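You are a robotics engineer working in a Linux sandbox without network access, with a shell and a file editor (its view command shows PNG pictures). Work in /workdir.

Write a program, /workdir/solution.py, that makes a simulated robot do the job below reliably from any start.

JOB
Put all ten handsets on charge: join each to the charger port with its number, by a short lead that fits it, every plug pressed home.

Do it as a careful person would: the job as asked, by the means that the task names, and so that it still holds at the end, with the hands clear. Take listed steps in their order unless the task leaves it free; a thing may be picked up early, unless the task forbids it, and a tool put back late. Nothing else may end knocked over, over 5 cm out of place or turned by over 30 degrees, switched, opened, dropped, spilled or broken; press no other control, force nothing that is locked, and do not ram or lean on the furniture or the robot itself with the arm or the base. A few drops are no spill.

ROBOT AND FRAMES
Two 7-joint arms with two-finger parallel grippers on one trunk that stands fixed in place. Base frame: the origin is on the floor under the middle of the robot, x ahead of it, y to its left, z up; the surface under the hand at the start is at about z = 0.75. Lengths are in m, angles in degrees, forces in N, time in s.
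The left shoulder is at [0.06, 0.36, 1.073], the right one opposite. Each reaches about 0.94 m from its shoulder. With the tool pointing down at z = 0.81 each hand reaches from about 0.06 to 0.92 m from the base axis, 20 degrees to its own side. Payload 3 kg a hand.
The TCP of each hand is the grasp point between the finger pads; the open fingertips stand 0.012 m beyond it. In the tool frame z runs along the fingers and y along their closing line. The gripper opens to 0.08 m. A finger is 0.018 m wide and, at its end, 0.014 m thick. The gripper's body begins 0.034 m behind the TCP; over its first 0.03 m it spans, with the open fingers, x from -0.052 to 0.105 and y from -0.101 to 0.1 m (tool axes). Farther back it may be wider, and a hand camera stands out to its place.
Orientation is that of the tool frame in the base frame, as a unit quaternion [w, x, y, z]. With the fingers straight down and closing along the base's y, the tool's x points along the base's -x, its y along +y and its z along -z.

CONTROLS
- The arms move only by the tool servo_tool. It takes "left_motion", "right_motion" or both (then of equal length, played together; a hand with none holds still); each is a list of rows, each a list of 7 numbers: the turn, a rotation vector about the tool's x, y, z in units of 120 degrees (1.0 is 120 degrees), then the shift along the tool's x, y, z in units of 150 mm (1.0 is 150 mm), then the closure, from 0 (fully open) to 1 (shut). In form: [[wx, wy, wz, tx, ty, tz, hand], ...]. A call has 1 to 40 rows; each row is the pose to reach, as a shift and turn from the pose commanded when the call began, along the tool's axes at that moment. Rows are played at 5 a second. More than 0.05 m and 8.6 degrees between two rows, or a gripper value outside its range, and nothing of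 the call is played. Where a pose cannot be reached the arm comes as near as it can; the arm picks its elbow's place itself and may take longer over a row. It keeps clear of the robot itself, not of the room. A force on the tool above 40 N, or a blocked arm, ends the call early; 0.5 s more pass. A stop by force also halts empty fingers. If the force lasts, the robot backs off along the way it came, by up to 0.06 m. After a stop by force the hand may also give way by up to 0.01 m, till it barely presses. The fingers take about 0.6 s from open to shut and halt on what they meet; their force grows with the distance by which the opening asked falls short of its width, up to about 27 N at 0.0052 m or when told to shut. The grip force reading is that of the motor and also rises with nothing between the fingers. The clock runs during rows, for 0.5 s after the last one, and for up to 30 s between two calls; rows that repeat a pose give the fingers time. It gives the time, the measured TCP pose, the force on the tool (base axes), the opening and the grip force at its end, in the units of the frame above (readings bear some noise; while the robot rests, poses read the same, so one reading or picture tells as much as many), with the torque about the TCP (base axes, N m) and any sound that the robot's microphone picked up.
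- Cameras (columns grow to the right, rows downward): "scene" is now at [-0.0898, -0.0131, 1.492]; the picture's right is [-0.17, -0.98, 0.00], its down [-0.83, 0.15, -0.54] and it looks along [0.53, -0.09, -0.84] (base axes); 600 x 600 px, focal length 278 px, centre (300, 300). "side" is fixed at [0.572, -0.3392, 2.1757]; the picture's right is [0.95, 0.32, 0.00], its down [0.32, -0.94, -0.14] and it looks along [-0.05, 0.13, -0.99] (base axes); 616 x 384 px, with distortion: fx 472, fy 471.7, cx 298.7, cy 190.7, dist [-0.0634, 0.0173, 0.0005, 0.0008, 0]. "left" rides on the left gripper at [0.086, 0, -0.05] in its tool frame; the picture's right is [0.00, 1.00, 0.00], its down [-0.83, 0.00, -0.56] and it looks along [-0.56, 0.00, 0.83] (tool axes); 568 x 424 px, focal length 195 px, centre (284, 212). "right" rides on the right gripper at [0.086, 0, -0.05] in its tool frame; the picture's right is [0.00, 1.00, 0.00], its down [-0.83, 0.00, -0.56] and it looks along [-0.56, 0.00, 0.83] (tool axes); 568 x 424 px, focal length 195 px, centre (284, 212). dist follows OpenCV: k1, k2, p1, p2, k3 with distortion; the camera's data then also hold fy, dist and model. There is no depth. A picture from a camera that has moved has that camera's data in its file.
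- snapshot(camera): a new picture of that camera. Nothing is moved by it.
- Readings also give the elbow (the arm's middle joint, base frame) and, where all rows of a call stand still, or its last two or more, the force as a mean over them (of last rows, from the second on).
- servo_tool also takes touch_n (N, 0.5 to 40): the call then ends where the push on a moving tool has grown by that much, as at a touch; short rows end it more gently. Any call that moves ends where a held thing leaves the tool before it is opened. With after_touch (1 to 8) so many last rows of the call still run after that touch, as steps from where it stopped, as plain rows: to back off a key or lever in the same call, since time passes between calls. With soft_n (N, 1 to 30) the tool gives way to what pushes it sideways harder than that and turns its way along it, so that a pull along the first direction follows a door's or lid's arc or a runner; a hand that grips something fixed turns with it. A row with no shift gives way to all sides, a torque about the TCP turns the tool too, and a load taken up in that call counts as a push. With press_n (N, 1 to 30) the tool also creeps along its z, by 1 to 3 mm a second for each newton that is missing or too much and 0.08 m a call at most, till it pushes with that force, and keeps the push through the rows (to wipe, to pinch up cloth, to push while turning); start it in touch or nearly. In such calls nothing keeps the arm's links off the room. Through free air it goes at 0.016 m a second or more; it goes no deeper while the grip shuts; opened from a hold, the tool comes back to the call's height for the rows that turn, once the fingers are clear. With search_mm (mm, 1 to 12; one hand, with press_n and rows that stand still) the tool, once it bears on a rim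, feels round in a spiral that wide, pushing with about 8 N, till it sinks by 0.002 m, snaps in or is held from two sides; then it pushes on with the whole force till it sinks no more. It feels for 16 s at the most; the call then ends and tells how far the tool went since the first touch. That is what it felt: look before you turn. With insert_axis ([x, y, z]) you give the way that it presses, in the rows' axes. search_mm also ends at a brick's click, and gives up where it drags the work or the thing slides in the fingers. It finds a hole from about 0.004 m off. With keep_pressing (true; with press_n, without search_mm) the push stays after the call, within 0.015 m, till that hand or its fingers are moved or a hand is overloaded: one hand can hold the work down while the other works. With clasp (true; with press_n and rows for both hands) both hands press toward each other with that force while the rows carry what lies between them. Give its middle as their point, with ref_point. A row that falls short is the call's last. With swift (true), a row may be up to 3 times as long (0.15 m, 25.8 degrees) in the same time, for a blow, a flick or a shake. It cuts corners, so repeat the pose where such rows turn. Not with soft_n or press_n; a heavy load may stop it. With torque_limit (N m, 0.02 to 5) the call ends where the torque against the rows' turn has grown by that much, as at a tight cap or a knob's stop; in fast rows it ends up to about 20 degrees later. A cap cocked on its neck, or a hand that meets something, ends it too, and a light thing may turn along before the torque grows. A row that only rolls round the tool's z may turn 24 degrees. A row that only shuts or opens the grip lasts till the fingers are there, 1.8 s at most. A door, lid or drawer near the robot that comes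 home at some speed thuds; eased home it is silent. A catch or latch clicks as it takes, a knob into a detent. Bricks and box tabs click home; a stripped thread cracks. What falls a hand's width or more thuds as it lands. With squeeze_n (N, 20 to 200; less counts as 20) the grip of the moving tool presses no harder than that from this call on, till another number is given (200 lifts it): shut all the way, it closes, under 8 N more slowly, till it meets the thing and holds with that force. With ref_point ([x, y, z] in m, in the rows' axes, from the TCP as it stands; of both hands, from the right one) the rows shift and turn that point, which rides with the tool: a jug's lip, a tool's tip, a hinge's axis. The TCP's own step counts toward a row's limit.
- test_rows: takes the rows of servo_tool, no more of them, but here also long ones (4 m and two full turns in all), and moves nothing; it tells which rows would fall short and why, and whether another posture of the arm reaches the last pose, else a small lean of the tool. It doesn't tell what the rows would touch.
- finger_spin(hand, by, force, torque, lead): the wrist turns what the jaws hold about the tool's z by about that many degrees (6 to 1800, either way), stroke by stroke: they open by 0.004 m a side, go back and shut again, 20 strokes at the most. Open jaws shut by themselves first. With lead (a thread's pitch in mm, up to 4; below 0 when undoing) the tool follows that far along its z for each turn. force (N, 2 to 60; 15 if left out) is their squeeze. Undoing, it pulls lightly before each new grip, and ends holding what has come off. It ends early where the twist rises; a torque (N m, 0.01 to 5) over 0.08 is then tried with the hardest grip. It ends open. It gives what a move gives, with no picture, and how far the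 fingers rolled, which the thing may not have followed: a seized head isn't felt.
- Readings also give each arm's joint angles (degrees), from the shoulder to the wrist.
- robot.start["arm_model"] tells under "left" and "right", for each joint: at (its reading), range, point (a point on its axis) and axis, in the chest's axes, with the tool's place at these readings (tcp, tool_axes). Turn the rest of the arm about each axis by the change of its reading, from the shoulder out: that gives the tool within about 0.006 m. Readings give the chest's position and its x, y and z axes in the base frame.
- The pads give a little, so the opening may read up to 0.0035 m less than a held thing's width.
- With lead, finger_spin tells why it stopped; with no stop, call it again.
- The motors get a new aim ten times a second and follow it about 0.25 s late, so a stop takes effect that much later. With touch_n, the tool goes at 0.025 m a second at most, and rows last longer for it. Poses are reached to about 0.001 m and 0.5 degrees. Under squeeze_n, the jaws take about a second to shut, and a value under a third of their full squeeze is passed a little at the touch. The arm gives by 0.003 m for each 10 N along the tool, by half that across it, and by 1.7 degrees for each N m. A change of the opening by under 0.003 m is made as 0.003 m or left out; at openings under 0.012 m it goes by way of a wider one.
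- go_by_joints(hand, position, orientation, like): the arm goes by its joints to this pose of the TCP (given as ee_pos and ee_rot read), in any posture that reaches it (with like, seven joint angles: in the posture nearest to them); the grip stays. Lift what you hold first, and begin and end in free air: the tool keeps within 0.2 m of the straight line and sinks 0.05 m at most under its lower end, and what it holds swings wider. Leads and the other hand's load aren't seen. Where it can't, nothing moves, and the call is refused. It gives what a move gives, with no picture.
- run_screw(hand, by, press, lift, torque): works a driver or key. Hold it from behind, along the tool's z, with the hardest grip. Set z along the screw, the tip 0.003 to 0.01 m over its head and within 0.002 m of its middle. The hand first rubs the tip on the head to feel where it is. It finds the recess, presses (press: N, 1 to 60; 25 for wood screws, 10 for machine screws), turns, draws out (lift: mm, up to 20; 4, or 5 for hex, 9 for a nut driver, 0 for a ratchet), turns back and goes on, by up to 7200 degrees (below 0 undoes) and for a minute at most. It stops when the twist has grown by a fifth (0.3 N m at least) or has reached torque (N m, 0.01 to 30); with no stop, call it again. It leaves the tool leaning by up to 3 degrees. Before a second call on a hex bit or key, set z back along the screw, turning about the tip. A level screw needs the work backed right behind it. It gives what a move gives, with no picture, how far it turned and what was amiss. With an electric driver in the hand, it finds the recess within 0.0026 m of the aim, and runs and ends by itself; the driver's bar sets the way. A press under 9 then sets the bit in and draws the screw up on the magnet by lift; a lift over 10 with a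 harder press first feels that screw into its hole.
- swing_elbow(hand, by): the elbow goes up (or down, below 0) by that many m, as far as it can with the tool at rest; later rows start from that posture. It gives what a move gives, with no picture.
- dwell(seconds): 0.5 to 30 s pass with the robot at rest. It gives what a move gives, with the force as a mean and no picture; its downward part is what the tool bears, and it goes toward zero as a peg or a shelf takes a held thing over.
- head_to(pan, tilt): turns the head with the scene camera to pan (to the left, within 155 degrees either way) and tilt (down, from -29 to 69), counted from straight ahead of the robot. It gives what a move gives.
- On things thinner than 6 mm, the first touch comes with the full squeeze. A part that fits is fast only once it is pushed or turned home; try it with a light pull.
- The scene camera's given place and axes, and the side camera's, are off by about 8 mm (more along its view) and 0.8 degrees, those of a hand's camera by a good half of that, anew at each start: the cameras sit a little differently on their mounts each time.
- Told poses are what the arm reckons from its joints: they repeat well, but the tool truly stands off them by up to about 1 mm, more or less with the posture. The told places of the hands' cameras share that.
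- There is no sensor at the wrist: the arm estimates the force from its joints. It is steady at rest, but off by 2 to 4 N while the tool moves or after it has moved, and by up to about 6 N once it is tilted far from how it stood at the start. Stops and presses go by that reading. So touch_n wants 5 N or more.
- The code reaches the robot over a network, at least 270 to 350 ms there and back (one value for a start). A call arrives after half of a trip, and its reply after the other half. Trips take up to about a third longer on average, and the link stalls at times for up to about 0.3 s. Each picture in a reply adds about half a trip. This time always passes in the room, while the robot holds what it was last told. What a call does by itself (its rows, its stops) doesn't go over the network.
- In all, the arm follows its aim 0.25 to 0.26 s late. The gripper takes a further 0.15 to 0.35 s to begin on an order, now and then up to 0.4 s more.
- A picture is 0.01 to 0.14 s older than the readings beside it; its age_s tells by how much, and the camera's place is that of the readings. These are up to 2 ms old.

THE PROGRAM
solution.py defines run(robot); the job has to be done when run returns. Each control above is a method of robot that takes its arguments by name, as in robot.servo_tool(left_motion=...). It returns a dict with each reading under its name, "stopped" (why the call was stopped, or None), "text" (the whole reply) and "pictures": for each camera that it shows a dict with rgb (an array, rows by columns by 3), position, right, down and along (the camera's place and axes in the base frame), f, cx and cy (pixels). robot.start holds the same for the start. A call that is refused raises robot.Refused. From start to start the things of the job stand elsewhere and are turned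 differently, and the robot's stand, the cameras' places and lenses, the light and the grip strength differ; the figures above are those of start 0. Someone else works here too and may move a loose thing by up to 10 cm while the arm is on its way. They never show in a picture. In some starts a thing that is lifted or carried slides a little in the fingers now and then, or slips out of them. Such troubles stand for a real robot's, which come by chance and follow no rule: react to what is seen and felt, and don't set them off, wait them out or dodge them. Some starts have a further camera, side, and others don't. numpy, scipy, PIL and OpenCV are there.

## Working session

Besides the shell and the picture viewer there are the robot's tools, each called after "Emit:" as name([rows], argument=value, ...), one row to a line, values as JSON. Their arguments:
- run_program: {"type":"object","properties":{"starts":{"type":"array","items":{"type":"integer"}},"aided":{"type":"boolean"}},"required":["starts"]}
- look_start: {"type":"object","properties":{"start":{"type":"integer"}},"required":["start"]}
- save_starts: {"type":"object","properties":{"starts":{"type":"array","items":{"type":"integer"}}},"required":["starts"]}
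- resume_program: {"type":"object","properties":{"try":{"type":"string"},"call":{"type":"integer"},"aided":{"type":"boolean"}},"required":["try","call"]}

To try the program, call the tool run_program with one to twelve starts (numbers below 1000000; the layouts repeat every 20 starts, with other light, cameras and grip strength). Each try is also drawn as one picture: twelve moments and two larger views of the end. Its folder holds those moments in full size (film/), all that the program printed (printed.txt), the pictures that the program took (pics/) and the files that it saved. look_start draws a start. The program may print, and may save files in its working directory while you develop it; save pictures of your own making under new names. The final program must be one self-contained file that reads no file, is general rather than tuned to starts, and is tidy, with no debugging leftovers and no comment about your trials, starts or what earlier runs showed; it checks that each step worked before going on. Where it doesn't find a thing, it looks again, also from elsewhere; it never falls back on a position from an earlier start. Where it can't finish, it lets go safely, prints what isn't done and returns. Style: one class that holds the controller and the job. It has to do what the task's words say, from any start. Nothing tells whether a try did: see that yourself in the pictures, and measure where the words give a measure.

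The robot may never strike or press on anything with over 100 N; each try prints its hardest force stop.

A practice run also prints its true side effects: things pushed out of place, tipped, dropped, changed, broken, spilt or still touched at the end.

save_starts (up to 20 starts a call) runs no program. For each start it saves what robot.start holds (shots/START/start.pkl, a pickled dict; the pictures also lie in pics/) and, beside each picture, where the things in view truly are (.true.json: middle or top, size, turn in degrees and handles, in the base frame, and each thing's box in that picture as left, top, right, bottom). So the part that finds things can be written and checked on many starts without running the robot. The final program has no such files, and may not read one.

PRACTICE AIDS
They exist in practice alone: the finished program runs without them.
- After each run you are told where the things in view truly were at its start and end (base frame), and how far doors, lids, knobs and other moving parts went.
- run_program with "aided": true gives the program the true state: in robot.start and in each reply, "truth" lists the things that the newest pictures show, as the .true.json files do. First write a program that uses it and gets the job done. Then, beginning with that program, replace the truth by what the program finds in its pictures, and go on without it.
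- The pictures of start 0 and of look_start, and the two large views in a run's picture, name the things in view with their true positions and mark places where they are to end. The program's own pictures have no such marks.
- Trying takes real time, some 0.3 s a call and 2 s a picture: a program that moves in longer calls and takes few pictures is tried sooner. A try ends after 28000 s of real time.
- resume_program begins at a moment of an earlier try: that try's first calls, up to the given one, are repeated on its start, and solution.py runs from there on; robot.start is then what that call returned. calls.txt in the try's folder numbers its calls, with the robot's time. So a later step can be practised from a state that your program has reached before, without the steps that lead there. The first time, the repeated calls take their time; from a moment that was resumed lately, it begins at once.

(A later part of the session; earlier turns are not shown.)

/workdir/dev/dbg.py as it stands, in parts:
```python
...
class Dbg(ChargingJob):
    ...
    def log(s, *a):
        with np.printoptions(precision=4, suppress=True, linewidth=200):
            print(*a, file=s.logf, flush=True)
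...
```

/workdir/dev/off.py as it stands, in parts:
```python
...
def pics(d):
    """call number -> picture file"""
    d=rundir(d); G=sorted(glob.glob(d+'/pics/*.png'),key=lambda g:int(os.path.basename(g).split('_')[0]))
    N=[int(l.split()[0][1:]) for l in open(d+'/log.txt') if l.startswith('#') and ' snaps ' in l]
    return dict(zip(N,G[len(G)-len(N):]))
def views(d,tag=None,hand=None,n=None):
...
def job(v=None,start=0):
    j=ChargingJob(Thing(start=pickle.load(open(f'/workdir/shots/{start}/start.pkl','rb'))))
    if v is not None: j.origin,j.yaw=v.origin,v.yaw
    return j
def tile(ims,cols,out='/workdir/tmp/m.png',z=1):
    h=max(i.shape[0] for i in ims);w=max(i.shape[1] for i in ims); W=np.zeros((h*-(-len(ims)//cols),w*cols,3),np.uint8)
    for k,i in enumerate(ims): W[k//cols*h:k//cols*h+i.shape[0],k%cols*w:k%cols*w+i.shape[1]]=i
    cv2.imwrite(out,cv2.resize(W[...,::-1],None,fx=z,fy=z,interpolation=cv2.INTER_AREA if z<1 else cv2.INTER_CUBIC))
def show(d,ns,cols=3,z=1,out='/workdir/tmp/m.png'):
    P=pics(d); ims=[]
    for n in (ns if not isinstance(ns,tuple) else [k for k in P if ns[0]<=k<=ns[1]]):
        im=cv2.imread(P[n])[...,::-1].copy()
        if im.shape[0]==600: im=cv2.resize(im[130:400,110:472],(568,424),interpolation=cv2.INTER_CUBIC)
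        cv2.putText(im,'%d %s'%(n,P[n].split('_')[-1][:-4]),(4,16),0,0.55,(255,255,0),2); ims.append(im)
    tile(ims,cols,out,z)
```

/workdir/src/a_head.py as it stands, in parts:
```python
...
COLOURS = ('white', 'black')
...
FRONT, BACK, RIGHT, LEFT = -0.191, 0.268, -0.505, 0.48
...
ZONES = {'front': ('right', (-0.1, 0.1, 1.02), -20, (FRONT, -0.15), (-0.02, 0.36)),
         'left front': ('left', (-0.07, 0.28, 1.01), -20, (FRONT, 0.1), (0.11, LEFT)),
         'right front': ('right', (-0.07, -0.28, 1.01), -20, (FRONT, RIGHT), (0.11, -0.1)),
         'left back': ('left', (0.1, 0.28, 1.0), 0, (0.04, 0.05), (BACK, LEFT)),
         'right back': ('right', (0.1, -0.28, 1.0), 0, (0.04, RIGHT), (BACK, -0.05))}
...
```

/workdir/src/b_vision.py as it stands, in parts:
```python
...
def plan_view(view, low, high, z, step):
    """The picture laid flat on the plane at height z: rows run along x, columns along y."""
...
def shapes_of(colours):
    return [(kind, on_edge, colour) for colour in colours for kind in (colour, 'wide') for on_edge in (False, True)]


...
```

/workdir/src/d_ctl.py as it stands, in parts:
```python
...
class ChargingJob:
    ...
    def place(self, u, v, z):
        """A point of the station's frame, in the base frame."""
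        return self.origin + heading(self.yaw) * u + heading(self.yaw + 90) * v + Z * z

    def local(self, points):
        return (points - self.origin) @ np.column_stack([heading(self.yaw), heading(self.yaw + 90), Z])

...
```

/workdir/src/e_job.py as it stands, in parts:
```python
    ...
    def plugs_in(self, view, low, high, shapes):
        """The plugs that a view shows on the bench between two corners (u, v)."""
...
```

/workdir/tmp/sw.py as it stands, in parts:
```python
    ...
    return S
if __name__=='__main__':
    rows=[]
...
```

View /workdir/tmp/m.png

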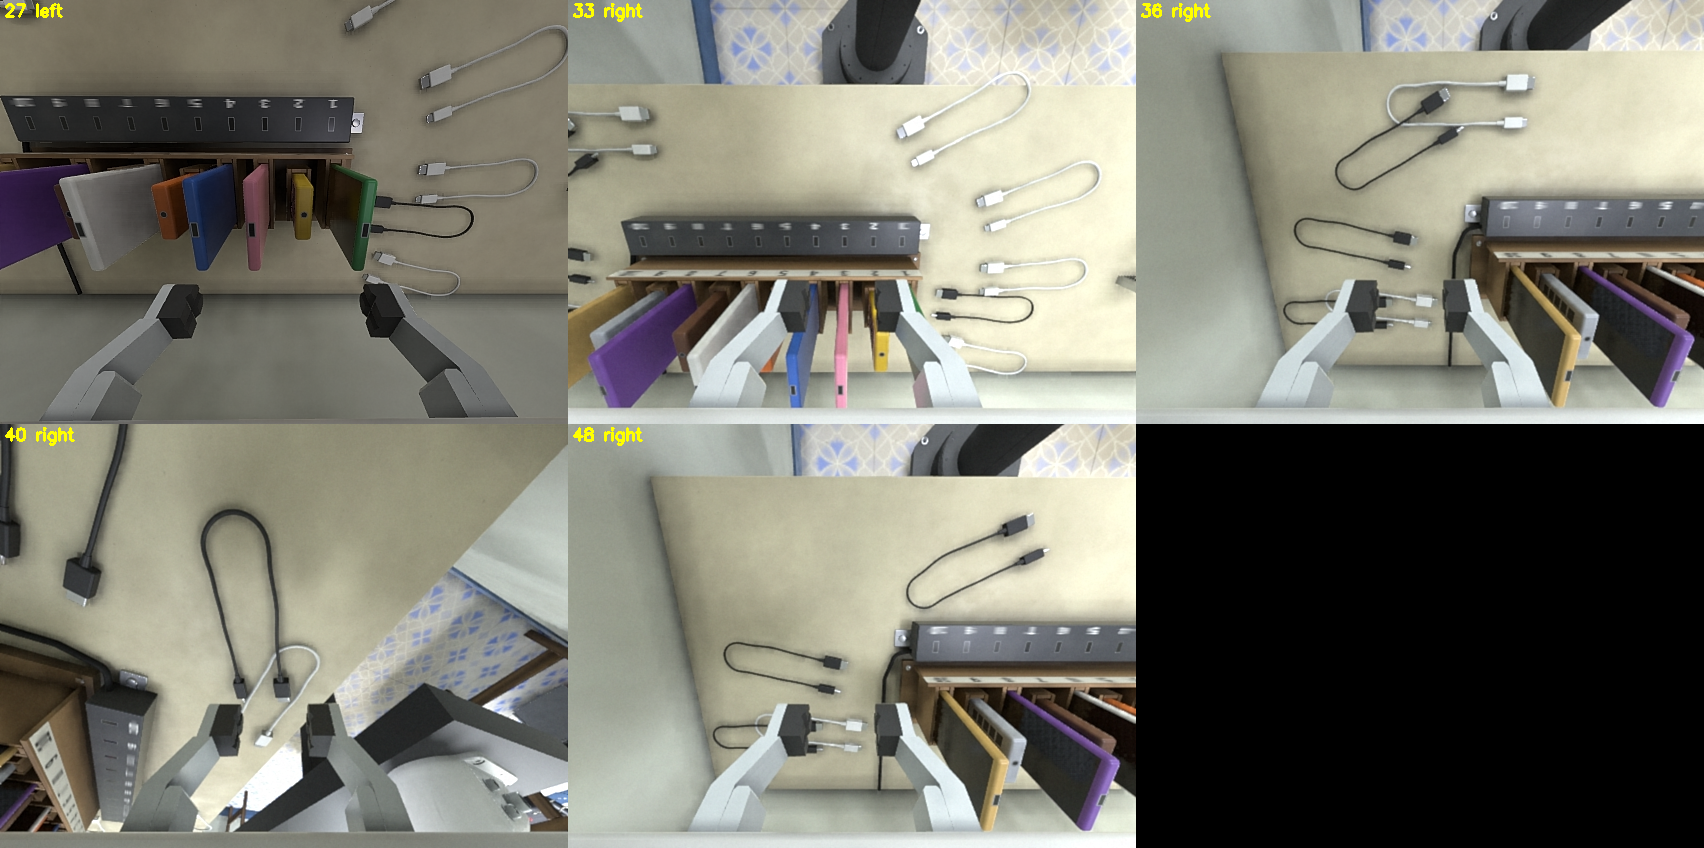

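```bash
cd /workdir; python3 - <<'E'
exec(open('/workdir/dev/off.py').read())
P=pics('026_start6'); print([k for k in P if 470<k<560])
show('026_start6',[k for k in P if 478<=k<=540][:12],cols=4,z=0.8)
E
sed -n '/^#480 /,/^#523 /p' runs/026_start6/log.txt | cut -c1-200
```

```text
[471, 474, 477, 480, 483, 491, 494, 497, 508, 511, 522, 525, 533, 538, 547, 550, 553, 558]
#480 t=1092.3 r=1911 snaps camer=right 
<<<< scan [<b black edge 0.91 (0.6624,-0.4429) 68 c45> <b wide 0.87 (0.6244,-0.4278) 67 c45> <w white 0.86 (0.6525,-0.3616) 68 c45> <w wide 0.81 (0.6136,-0.3458) 68 c45>] [None None]
<<< choose_plug <b wide 0.87 (0.6244,-0.4278) 67 c45> [None None]
>>> fetch [<b wide 0.87 (0.6244,-0.4278) 67 c45> right]
>>>> look_closely [right <b wide 0.87 (0.6244,-0.4278) 67 c45> <>]
#481 t=1102.6 r=1926 servo right=20 | p=[0.5593, -0.5174, 1.0597] w=0.0321 F=[3.4, 0.6, -0.6] q=[-12, -4, -6, 124, -1, 59, 95] 
#482 t=1104.8 r=1929 servo right=6 | p=[0.574, -0.5557, 0.8376] w=0.0321 F=[1.4, -0.3, -0.3] q=[-14, 22, -7, 127, 5, 31, 87] 
#483 t=1104.8 r=1930 snaps camer=right 
<<<< look_closely <b wide 0.87 (0.6244,-0.4278) 67 c45> [None None]
#484 t=1108.1 r=1935 servo right=4 | p=[0.5741, -0.5555, 0.7832] w=0.0161 F=[1.9, -0.2, -0.3] q=[-14, 30, -6, 126, 7, 24, 87] 
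#485 t=1110.2 r=1938 servo touch=14 right=7 | p=[0.5737, -0.5559, 0.7639] w=0.0161 F=[2.9, -2.2, -0.2] q=[-15, 33, -5, 125, 8, 22, 86] 
#486 t=1111.5 r=1941 servo right=1 | p=[0.5737, -0.5559, 0.764] w=0.0022 F=[2.8, -2.2, -0.2] q=[-15, 33, -5, 125, 8, 22, 86] 
#487 t=1114.1 r=1952 servo right=9 | p=[0.4168, -0.5333, 0.7995] w=0.0022 F=[1.5, -0.3, -0.5] q=[-18, 12, -6, 156, 7, 12, 81] 
#488 t=1115.4 r=1955 servo right=1 | p=[0.417, -0.5335, 0.7994] w=0.0161 F=[1.9, -0.6, 0.1] q=[-18, 12, -6, 156, 7, 12, 81] 
>>>> scan [right front]
#489 t=1120.6 r=1962 servo right=22 | p=[0.4259, -0.4334, 1.0595] w=0.0321 F=[0.6, -2.0, -1.2] q=[5, -18, -14, 136, -7, 81, -5] 
#490 t=1122.0 r=1963 servo right=3 | p=[0.4246, -0.4344, 0.9339] w=0.0321 F=[1.3, 1.8, 0.1] q=[4, -6, -15, 146, -6, 61, -6] 
#491 t=1122.0 r=1964 snaps camer=right 
<<<< scan [<w wide 0.92 (0.3628,-0.4646) 95 c45> <w white 0.91 (0.3894,-0.4695) 94 c45>] [None None]
>>> choose_plug [black 1]
>>>> scan [right back 0]
#492 t=1126.7 r=1972 servo right=6 | p=[0.5601, -0.4321, 1.0603] w=0.0321 F=[0.4, -0.3, -0.9] q=[5, -6, -13, 128, -2, 59, -7] 
#493 t=1128.5 r=1974 servo right=5 | p=[0.6185, -0.4334, 0.9505] w=0.0321 F=[0.7, -1.1, 0.0] q=[5, 12, -12, 123, 3, 45, -10] 
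#494 t=1128.5 r=1975 snaps camer=right 
<<<< scan [<w white 0.91 (0.6249,-0.3911) 39 c45> <w wide 0.90 (0.5919,-0.3635) 40 c45> <b wide edge 0.88 (0.5673,-0.5164) 20 c14> <b wide 0.64 (0.5146,-0.4596) 21 c3>] [None None]
<<< choose_plug <b wide 0.64 (0.5146,-0.4596) 21 c3> [None None]
>>> fetch [<b wide 0.64 (0.5146,-0.4596) 21 c3> right]
>>>> look_closely [right <b wide 0.64 (0.5146,-0.4596) 21 c3> <>]
#495 t=1138.6 r=1991 servo right=21 | p=[0.5031, -0.465, 1.059] w=0.0321 F=[3.5, 0.5, -1.7] q=[-6, -16, -11, 139, 11, 55, 96] 
#496 t=1140.4 r=1993 servo right=5 | p=[0.5022, -0.4654, 0.8405] w=0.0321 F=[0.9, -0.4, 0.6] q=[-4, 11, -9, 146, 34, 24, 74] 
#497 t=1140.4 r=1994 snaps camer=right 
<<<< look_closely <b wide 0.81 (0.5156,-0.4603) 22 c8> [None None]
#498 t=1148.0 r=2003 servo right=21 | p=[0.4863, -0.4733, 0.8392] w=0.0231 F=[3.0, -0.6, -0.5] q=[-21, 9, 6, 149, 14, 21, -68] 
#499 t=1153.2 r=2008 servo right=22 | p=[0.472, -0.4788, 0.7833] w=0.0231 F=[1.0, -0.9, -1.1] q=[-32, 19, 12, 149, -19, 13, -185] 
#500 t=1155.3 r=2011 servo touch=14 right=7 | p=[0.4713, -0.4788, 0.7627] w=0.0231 F=[0.3, -0.7, 0.9] q=[-30, 23, 9, 148, -21, 11, -183] 
#501 t=1156.7 r=2014 servo right=1 | p=[0.4714, -0.4788, 0.7626] w=0.0018 F=[0.6, -0.8, 1.1] q=[-30, 23, 9, 148, -21, 11, -183] 
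#502 t=1158.5 r=2020 servo right=5 | p=[0.4107, -0.479, 0.7985] w=0.0018 F=[2.8, -0.9, -1.2] q=[-38, 11, 16, 160, -16, 11, -189] 
#503 t=1159.9 r=2025 servo right=1 | p=[0.411, -0.479, 0.7985] w=0.0156 F=[2.4, -0.6, -0.8] q=[-38, 11, 16, 160, -16, 11, -189] 
>>>> scan [right front]
#504 t=1166.1 r=2032 servo right=27 | p=[0.4229, -0.4411, 1.0598] w=0.0317 F=[0.1, -0.8, -1.0] q=[-52, -25, 37, 139, 10, 78, -52] 
#505 t=1167.7 r=2035 servo right=4 | p=[0.4251, -0.4339, 1.0597] w=0.0317 F=[-0.5, 0.7, -0.4] q=[-58, -25, 45, 136, 11, 82, -23] 
#506 t=1170.2 r=2038 go_by hand=right | p=[0.4254, -0.4338, 1.0596] w=0.0317 F=[-0.2, -0.1, 0.0] q=[-8, -17, -2, 137, -4, 81, -8] 
#507 t=1171.5 r=2040 servo right=3 | p=[0.4244, -0.4328, 0.9339] w=0.0317 F=[0.0, -0.3, -0.3] q=[-8, -6, -2, 146, -4, 60, -7] 
#508 t=1171.5 r=2041 snaps camer=right 
<<<< scan [<w wide 0.91 (0.3630,-0.4646) 95 c45> <w white 0.86 (0.3891,-0.4691) 94 c45> <b wide 0.80 (0.4576,-0.4685) 19 c45>] [None None]
>>> choose_plug [black 1]
<<< choose_plug <b wide 0.80 (0.4576,-0.4685) 19 c45> [None None]
>>> fetch [<b wide 0.80 (0.4576,-0.4685) 19 c45> right]
>>>> look_closely [right <b wide 0.80 (0.4576,-0.4685) 19 c45> <>]
#509 t=1180.4 r=2053 servo right=19 | p=[0.3636, -0.5189, 1.0598] w=0.0317 F=[2.7, 0.9, 0.0] q=[-33, -37, 5, 155, 3, 62, 85] 
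#510 t=1182.4 r=2056 servo right=6 | p=[0.363, -0.5316, 0.8387] w=0.0317 F=[1.1, -1.6, -0.8] q=[-35, -2, 5, 165, 1, 16, 86] 
#511 t=1182.4 r=2057 snaps camer=right 
<<<< look_closely <b wide 0.78 (0.4573,-0.4700) 19 c45> [None None]
#512 t=1189.3 r=2066 servo right=21 | p=[0.3908, -0.5072, 0.8375] w=0.0227 F=[-0.8, -1.2, -0.5] q=[-28, 0, 4, 163, -1, 17, -67] 
#513 t=1194.3 r=2072 servo right=21 | p=[0.412, -0.4857, 0.7833] w=0.0227 F=[0.5, -0.5, 1.2] q=[-27, 14, 5, 159, -8, 8, -193] 
#514 t=1196.4 r=2076 servo touch=14 right=7 | p=[0.4113, -0.4865, 0.7639] w=0.0227 F=[2.2, -1.6, 0.7] q=[-27, 18, 4, 158, -14, 4, -189] 
#515 t=1197.8 r=2079 servo right=1 | p=[0.4112, -0.4863, 0.7631] w=0.0013 F=[1.3, -0.5, 0.5] q=[-27, 18, 4, 158, -14, 4, -189] 
#516 t=1199.5 r=2085 servo right=4 | p=[0.3817, -0.486, 0.7982] w=0.0013 F=[1.9, -1.1, -0.5] q=[-35, 8, 11, 164, -10, 8, -194] 
#517 t=1200.8 r=2090 servo right=1 | p=[0.3819, -0.486, 0.7982] w=0.0163 F=[1.8, -1.1, -0.1] q=[-35, 8, 11, 164, -10, 8, -194] 
>>>> scan [right front]
#518 t=1207.2 r=2097 servo right=27 | p=[0.4201, -0.439, 1.0602] w=0.0323 F=[0.8, -1.2, -1.4] q=[-56, -27, 42, 139, 12, 79, -47] 
#519 t=1208.6 r=2098 servo right=3 | p=[0.4246, -0.4337, 1.0601] w=0.0323 F=[-1.8, -2.1, -0.3] q=[-60, -26, 46, 136, 12, 82, -24] 
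#520 t=1211.1 r=2102 go_by hand=right | p=[0.4246, -0.434, 1.0605] w=0.0323 F=[0.8, 0.4, 0.9] q=[-8, -18, -2, 137, -4, 81, -8] 
#521 t=1212.5 r=2103 servo right=3 | p=[0.4252, -0.4336, 0.9335] w=0.0323 F=[1.0, -0.2, -0.1] q=[-8, -6, -2, 146, -4, 60, -7] 
#522 t=1212.5 r=2104 snaps camer=right 
<<<< scan [<w wide 0.90 (0.3630,-0.4646) 95 c45> <w white 0.88 (0.3864,-0.4632) 94 c45> <b black 0.86 (0.4780,-0.5204) 15 c45> <b wide 0.78 (0.4278,-0.4789) 13 c45>] [None None]
>>> choose_plug [black 1]
<<< choose_plug <b wide 0.78 (0.4278,-0.4789) 13 c45> [None None]
>>> fetch [<b wide 0.78 (0.4278,-0.4789) 13 c45> right]
>>>> look_closely [right <b wide 0.78 (0.4278,-0.4789) 13 c45> <>]
#523 t=1228.8 r=2135 servo right=6 | p=[0.3472, -0.5063, 1.0592] w=0.0323 F=[1.0, -0.1, -1.3] q=[-12, -36, -11, 153, -13, 72, -29] 
```

View /workdir/tmp/m.png

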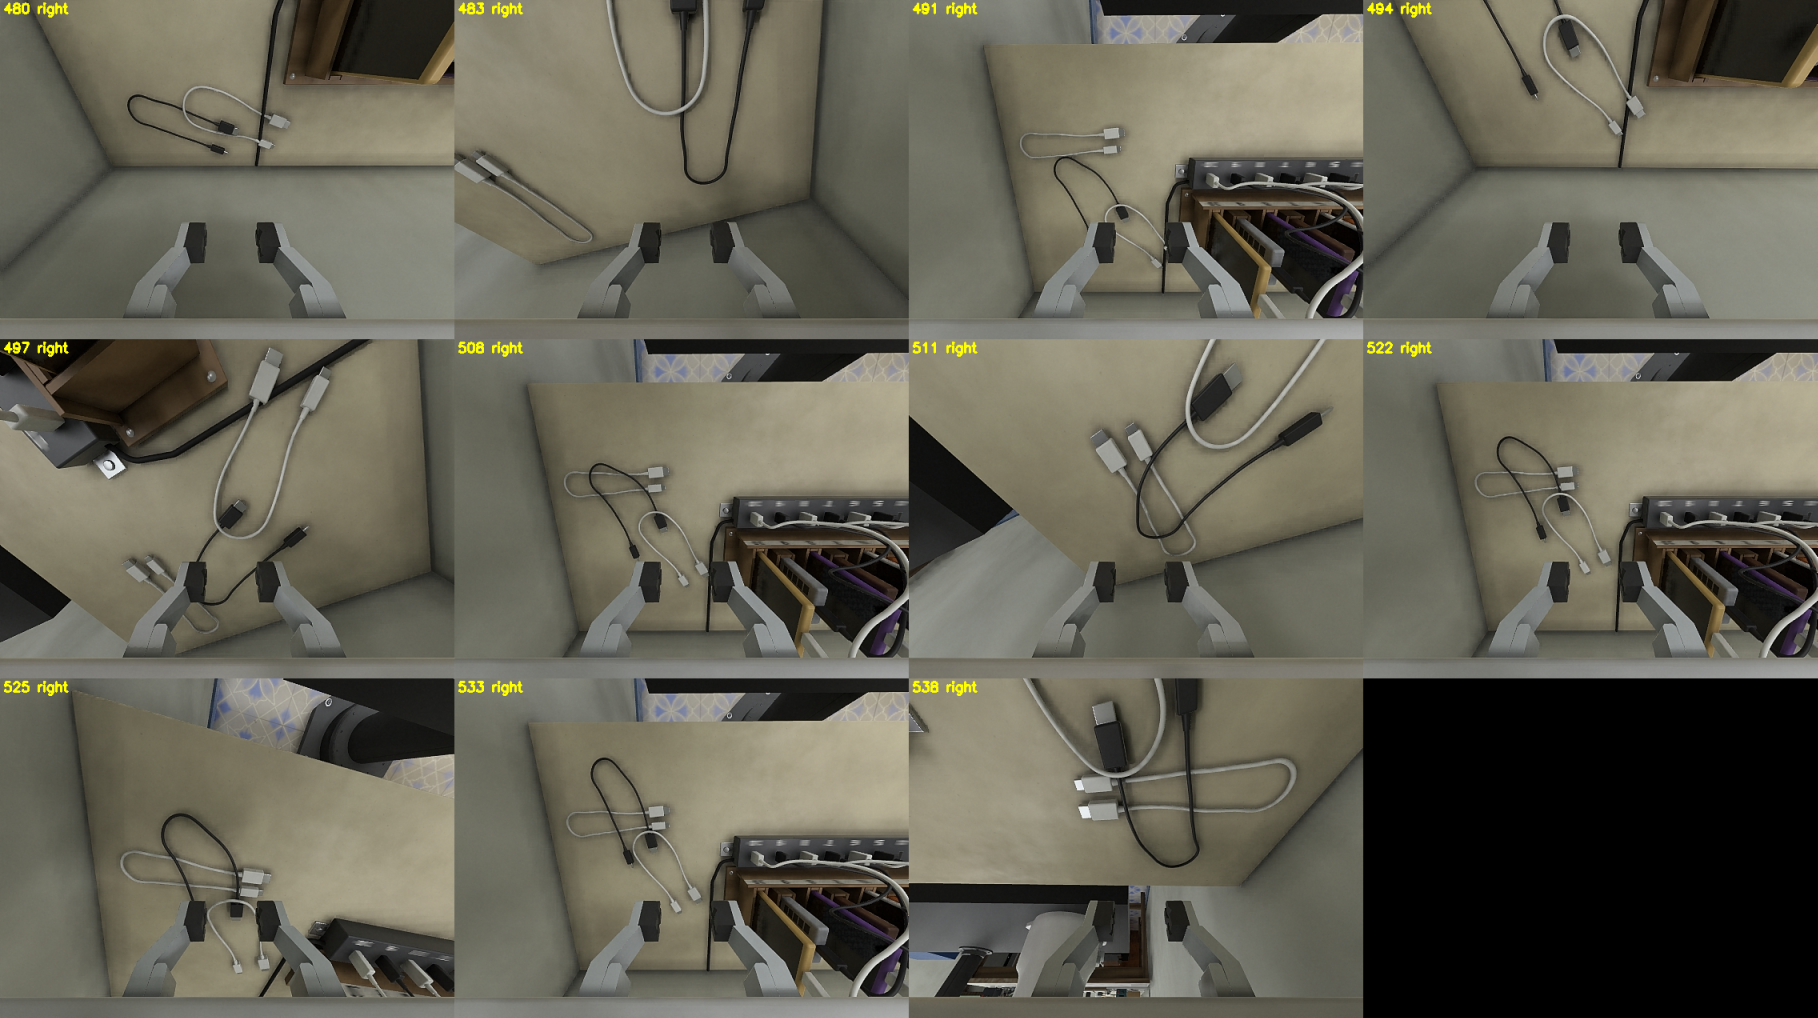

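```bash
cd /workdir; cat dev/s2.py; python3 - <<'E'
import glob,pickle,collections
for d in sorted(glob.glob('/workdir/runs/*')):
    T=collections.Counter(pickle.load(open(f,'rb')).get('tag') for f in glob.glob(d+'/v*.pkl')) if 0 else len(glob.glob(d+'/v*.pkl'))
    print(d.split('/')[-1],T,end='; ')
E
```

```text
STATE = None
def run(robot):
    j = Dbg(robot)
    try:
        j.survey()
        for z in ('right back', 'right front', 'front', 'left front', 'left back'): j.scan(z)
        P = [p for z in ('left back', 'right back') for p in j.loose[z] if p.kind == 'wide' and j.local(p.middle)[0] > 0.15]
        P = [(j.plan_pinch(HANDS, p), p) for p in P]
        j.log('< COSTS', [(brief(p), round(c[0], 1)) for c, p in P])
        P = sorted([o for o in P if o[0][0] < np.inf], key=lambda o: -o[0][0])
        for (c, h, g), p in P[:1]:
            j.log('< GRIP', c, h, g.opening, g.half, g.side, g.lean)
            try:
                j.fetch(p)
            except Setback as e:
                j.recover(j.slots[0])
            j.log('< FRONT', brief(j.scan('front')))
            j.scan('left back' if j.local(p.middle)[1] > 0 else 'right back')
    except Exception:
        traceback.print_exc(limit=-2)
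002_start1 0; 003_start0 0; 004_start0 0; 005_start0 0; 006_start0 0; 007_start0 0; 008_start0 0; 009_start1 0; 009_start13 0; 009_start3 0; 009_start4 0; 009_start7 0; 009_start8 0; 010_start10 20; 010_start11 20; 010_start2 20; 010_start5 20; 010_start6 20; 010_start9 20; 011_start0 7; 012_start0 19; 013_start0 19; 014_start0 0; 014_start5 23; 014_start9 0; 015_start0 25; 015_start5 38; 015_start9 48; 016_start0 3; 017_start0 2; 018_start0 56; 018_start2 70; 018_start3 73; 018_start7 40; 019_start1 153; 019_start12 155; 019_start3 82; 019_start5 82; 020_start1 11; 020_start12 11; 021_start1 19; 021_start10 19; 021_start11 19; 021_start13 9; 021_start14 19; 021_start15 19; 021_start16 19; 021_start17 19; 021_start18 19; 021_start4 19; 021_start6 19; 021_start8 19; 022_start1 75; 022_start13 43; 022_start2 120; 022_start4 79; 023_start4 0; 024_start4 0; 025_start4 0; 026_start10 104; 026_start13 141; 026_start6 88; 026_start7 85; 
```

```bash
cd /workdir; cat > tmp/z1.py <<'E'
exec(open('/workdir/dev/off.py').read())
def zone_of(j,v):
    e=j.local(v.p); return min(ZONES,key=lambda z:np.linalg.norm(e[:2]-ZONES[z][1][:2]))
def firsts(run):
    s=int(run.split('start')[1])%20; out={}
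    for v in views(run,'scan'):
        j=job(v,s); out.setdefault(zone_of(j,v),v)
    return j,out
def stitched(j,V,side):
    lo,hi=((FRONT-0.02,RIGHT),(BACK,-0.17)) if side=='right' else ((FRONT-0.02,0.13),(BACK,0.465))
    lo,hi=j.place(*lo,0),j.place(*hi,0); im=None
    for z in ('back','front'):
        v=V.get(side+' '+z)
        if v is None: continue
        p=plan_view(v,lo,hi,0.754,0.001)
        if im is None: im=p.rgb*p.seen[...,None]
        else:
            m=p.seen&(j.local(p.points)[...,0]<0.05); im[m]=p.rgb[m]
    return np.zeros((478,335,3),np.uint8) if im is None else im[:478,:335].copy()
if __name__=='__main__':
    ims=[]
    for run in sys.argv[1:]:
        j,V=firsts(run)
        for side in ('right','left'):
            im=stitched(j,V,side); cv2.putText(im,'%s %s x%.2f y%.2f'%(run[9:],side[0],*j.origin[:2]),(4,14),0,0.5,(255,0,0),2); ims.append(im)
    tile(ims,6)
E
python3 tmp/z1.py 021_start1 021_start4 021_start6 021_start8 021_start10 021_start11 021_start14 021_start15 021_start16
```

```text
(no output)
```

View /workdir/tmp/m.png

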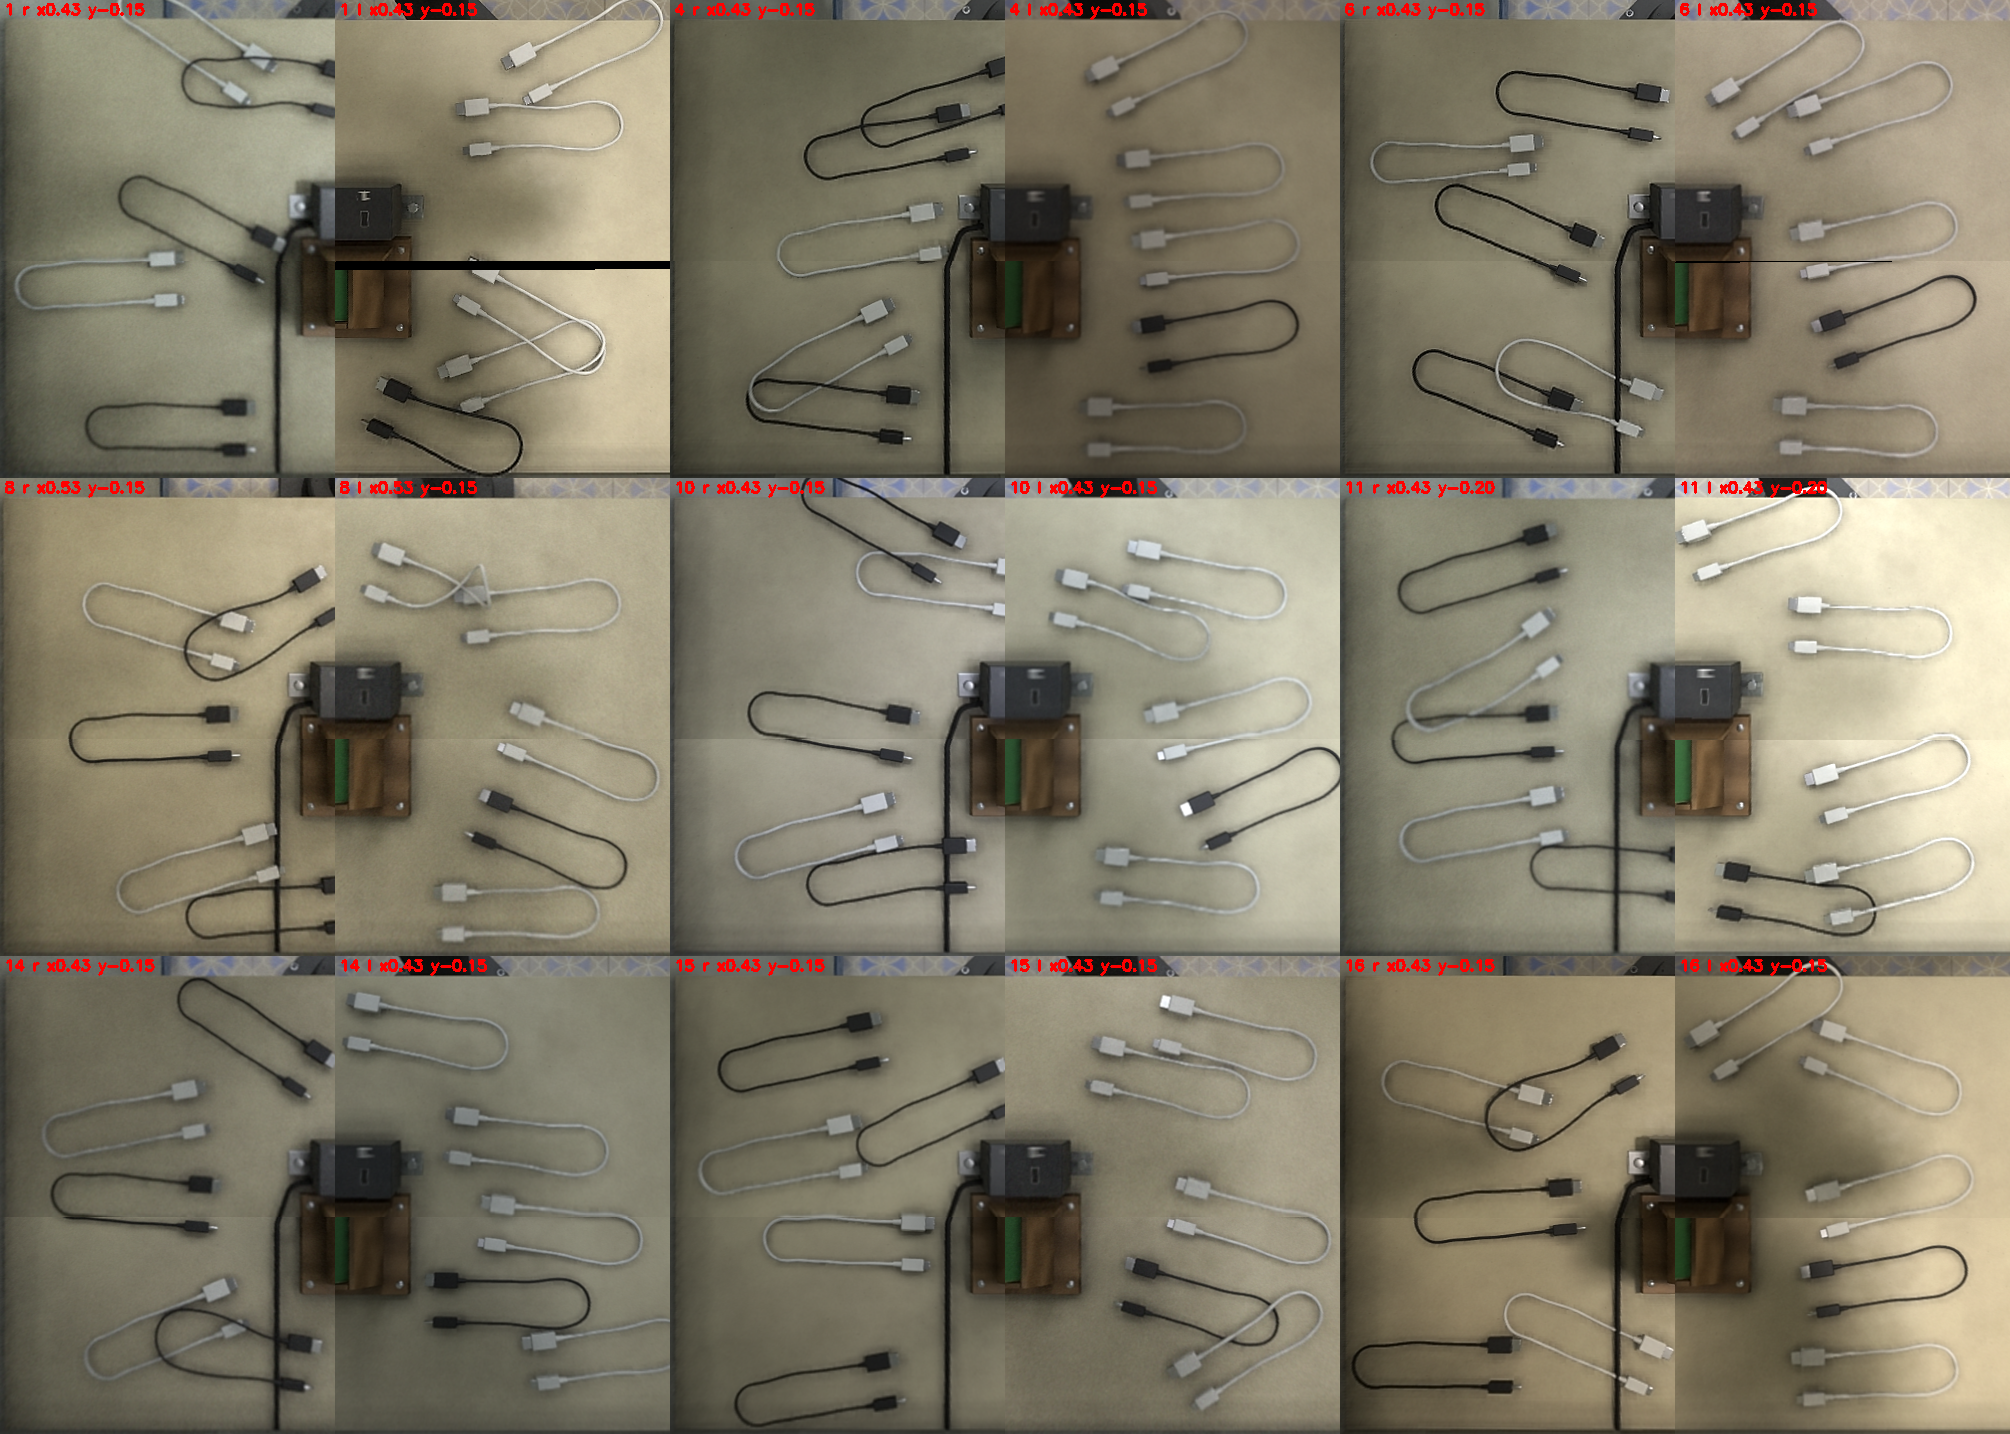

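```bash
cd /workdir; python3 - <<'E'
import glob,re
for d in sorted(glob.glob('runs/0[12]*')):
    try: L=[l for l in open(d+'/log.txt') if l.startswith('#') and ' snaps ' not in l]
    except: continue
    for i,l in enumerate(L[1:-3],1):
        m=re.search(r'servo (left|right)_?=1 \| p=\[([^\]]*)\] w=([\d.]+)',l)
        if m and 0.0004<float(m[3])<0.0045 and float(m[2].split(',')[2])<0.775:
            s=''
            for k in L[i+1:i+4]:
                mm=re.search(r'p=\[([^\]]*)\] w=([\d.]+)',k)
                if mm: s+=' -> z%.2f w%s%s'%(float(mm[1].split(',')[2]),mm[2][2:],' LEFT' if 'held thing' in k else '')
                if mm and (float(mm[2])>0.005 or 'held thing' in k): break
            print(d[5:],l.split()[0],m[2][:13],m[3],s)
E
```

```text
018_start3 #419 0.583, 0.0743 0.0008  -> z0.77 w0257
019_start1 #197 0.4132, -0.48 0.0019  -> z1.07 w0016 -> z1.06 w0016 -> z0.78 w0016
019_start12 #178 0.5645, -0.49 0.0015  -> z1.06 w0010 -> z0.78 w0010 -> z0.77 w0009
019_start12 #308 0.6311, 0.253 0.0015  -> z1.06 w0014 -> z0.79 w0014 -> z0.77 w0014
019_start12 #716 0.6248, -0.49 0.0010  -> z1.07 w0010 -> z1.06 w0010 -> z0.78 w0010
019_start3 #355 0.5661, 0.156 0.0025  -> z1.06 w0025 -> z1.06 w0025 -> z0.79 w0025
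019_start3 #396 0.5705, -0.43 0.0020  -> z1.07 w0018 -> z1.06 w0015 -> z0.79 w0015
021_start1 #55 0.6401, 0.132 0.0016  -> z1.06 w0016 -> z1.06 w0016 -> z0.79 w0016
021_start10 #55 0.6273, -0.52 0.0016  -> z1.06 w0014 -> z1.06 w0014 -> z0.78 w0013
021_start11 #55 0.6287, 0.098 0.0022  -> z1.06 w0019 -> z0.79 w0019 -> z0.76 w0019
021_start16 #53 0.6201, 0.253 0.0019  -> z1.09 w0016 -> z1.06 w0016 -> z1.06 w0016
021_start17 #53 0.5986, 0.134 0.0020  -> z1.06 w0020 -> z0.79 w0020 -> z0.77 w0020
021_start18 #56 0.6391, 0.029 0.0024  -> z1.06 w0024 -> z0.78 w0024 -> z0.76 w0024
021_start6 #53 0.6401, 0.235 0.0018  -> z1.09 w0018 -> z1.06 w0015 -> z1.06 w0015
021_start8 #55 0.7373, -0.45 0.0027  -> z1.06 w0000 -> z0.79 w0000 -> z0.77 w0000
022_start1 #276 0.6258, -0.50 0.0026  -> z0.80 w0026 -> z0.80 w0157
022_start1 #298 0.6413, 0.132 0.0019  -> z0.80 w0019 -> z0.80 w0150
022_start1 #392 0.3784, 0.023 0.0016  -> z0.80 w0016 -> z0.80 w0144
022_start13 #42 0.4248, -0.52 0.0014  -> z0.80 w0014 -> z0.80 w0143
022_start2 #166 0.5042, -0.53 0.0015  -> z0.80 w0015 -> z0.80 w0144
022_start2 #428 0.6327, -0.50 0.0023  -> z0.80 w0023 -> z0.80 w0152
022_start2 #451 0.6132, 0.185 0.0019  -> z0.80 w0015 -> z0.80 w0144
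022_start2 #470 0.4834, 0.184 0.0011  -> z0.80 w0011 -> z0.80 w0141
026_start10 #380 0.3022, 0.082 0.0016  -> z0.80 w0016 -> z0.80 w0156
026_start10 #528 0.6267, -0.52 0.0021  -> z0.80 w0020 -> z0.80 w0160
026_start10 #820 0.5586, -0.53 0.0021  -> z0.80 w0020 -> z0.80 w0160
026_start13 #43 0.4247, -0.52 0.0014  -> z0.80 w0014 -> z0.80 w0163
026_start6 #275 0.3131, 0.141 0.0020  -> z0.80 w0020 -> z0.80 w0158
026_start6 #486 0.5737, -0.55 0.0022  -> z0.80 w0022 -> z0.80 w0161
026_start6 #501 0.4714, -0.47 0.0018  -> z0.80 w0018 -> z0.80 w0156
026_start6 #515 0.4112, -0.48 0.0013  -> z0.80 w0013 -> z0.80 w0163
026_start6 #528 0.347, -0.507 0.0013  -> z0.80 w0013 -> z0.80 w0165
026_start6 #561 0.335, -0.506 0.0018  -> z0.80 w0018 -> z0.80 w0158
026_start6 #593 0.339, -0.499 0.0015  -> z0.80 w0015 -> z0.80 w0165
026_start6 #606 0.3463, -0.49 0.0015  -> z0.80 w0015 -> z0.80 w0154
026_start6 #617 0.3498, -0.54 0.0018  -> z0.80 w0018 -> z0.80 w0158
026_start6 #647 0.3465, -0.53 0.0013  -> z0.80 w0013 -> z0.80 w0165
026_start6 #662 0.3425, -0.49 0.0015  -> z0.80 w0015 -> z0.80 w0154
026_start7 #437 0.2716, 0.148 0.0020  -> z0.80 w0018 -> z0.80 w0158
026_start7 #560 0.3322, -0.10 0.0009  -> z0.80 w0009 -> z0.80 w0158
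026_start7 #580 0.6184, -0.49 0.0020  -> z0.80 w0013 -> z0.80 w0163
```

```bash
cd /workdir; cat > tmp/z2.py <<'E'
src=open('/workdir/tmp/z1.py').read().split("if __name__")[0]; exec(src)
RUNS='021_start1 021_start4 021_start6 021_start8 021_start10 021_start11 021_start14 021_start15 021_start16 021_start17 021_start18 026_start13 026_start7 022_start2 019_start12 019_start3 019_start5 018_start0'.split()
D={}
for run in RUNS:
    j,V=firsts(run)
    D[run]=(j.origin,j.yaw,{z:j.plugs_in(v,*ZONES[z][3:],shapes_of(COLOURS)) for z,v in V.items()},{z:v.n for z,v in V.items()})
    print(run,{z:v.n for z,v in V.items()})
pickle.dump(D,open('/workdir/tmp/first_scans.pkl','wb'))
E
time python3 tmp/z2.py
```

```text
021_start1 {'right back': 31, 'right front': 34, 'front': 38, 'left front': 44, 'left back': 47}
021_start4 {'right back': 31, 'right front': 34, 'front': 38, 'left front': 44, 'left back': 47}
021_start6 {'right back': 31, 'right front': 34, 'front': 38, 'left front': 44, 'left back': 47}
021_start8 {'right back': 32, 'right front': 35, 'front': 38, 'left front': 44, 'left back': 47}
021_start10 {'right back': 31, 'right front': 34, 'front': 38, 'left front': 44, 'left back': 47}
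021_start11 {'right back': 31, 'right front': 34, 'front': 38, 'left front': 44, 'left back': 47}
021_start14 {'right back': 31, 'right front': 34, 'front': 38, 'left front': 44, 'left back': 47}
021_start15 {'right back': 32, 'right front': 35, 'front': 39, 'left front': 45, 'left back': 48}
021_start16 {'right back': 31, 'right front': 34, 'front': 38, 'left front': 44, 'left back': 47}
021_start17 {'right back': 31, 'right front': 34, 'front': 38, 'left front': 44, 'left back': 47}
021_start18 {'right back': 31, 'right front': 34, 'front': 38, 'left front': 44, 'left back': 47}
026_start13 {'front': 33, 'right front': 36, 'right back': 123, 'left front': 197, 'left back': 200}
026_start7 {'front': 32, 'left front': 38, 'left back': 41, 'right front': 137, 'right back': 574}
022_start2 {'front': 32, 'right front': 35, 'right back': 422, 'left front': 442, 'left back': 445}
019_start12 {'left front': 30, 'front': 36, 'right front': 39, 'left back': 167, 'right back': 172}
019_start3 {'front': 32, 'left front': 38, 'right front': 43, 'left back': 185, 'right back': 190}
019_start5 {'left front': 30, 'front': 36, 'right front': 39, 'left back': 180, 'right back': 185}
018_start0 {'right front': 28, 'front': 30, 'left front': 34, 'right back': 169, 'left back': 173}
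real	4m12.422s
user	4m10.143s
sys	0m4.636s
```

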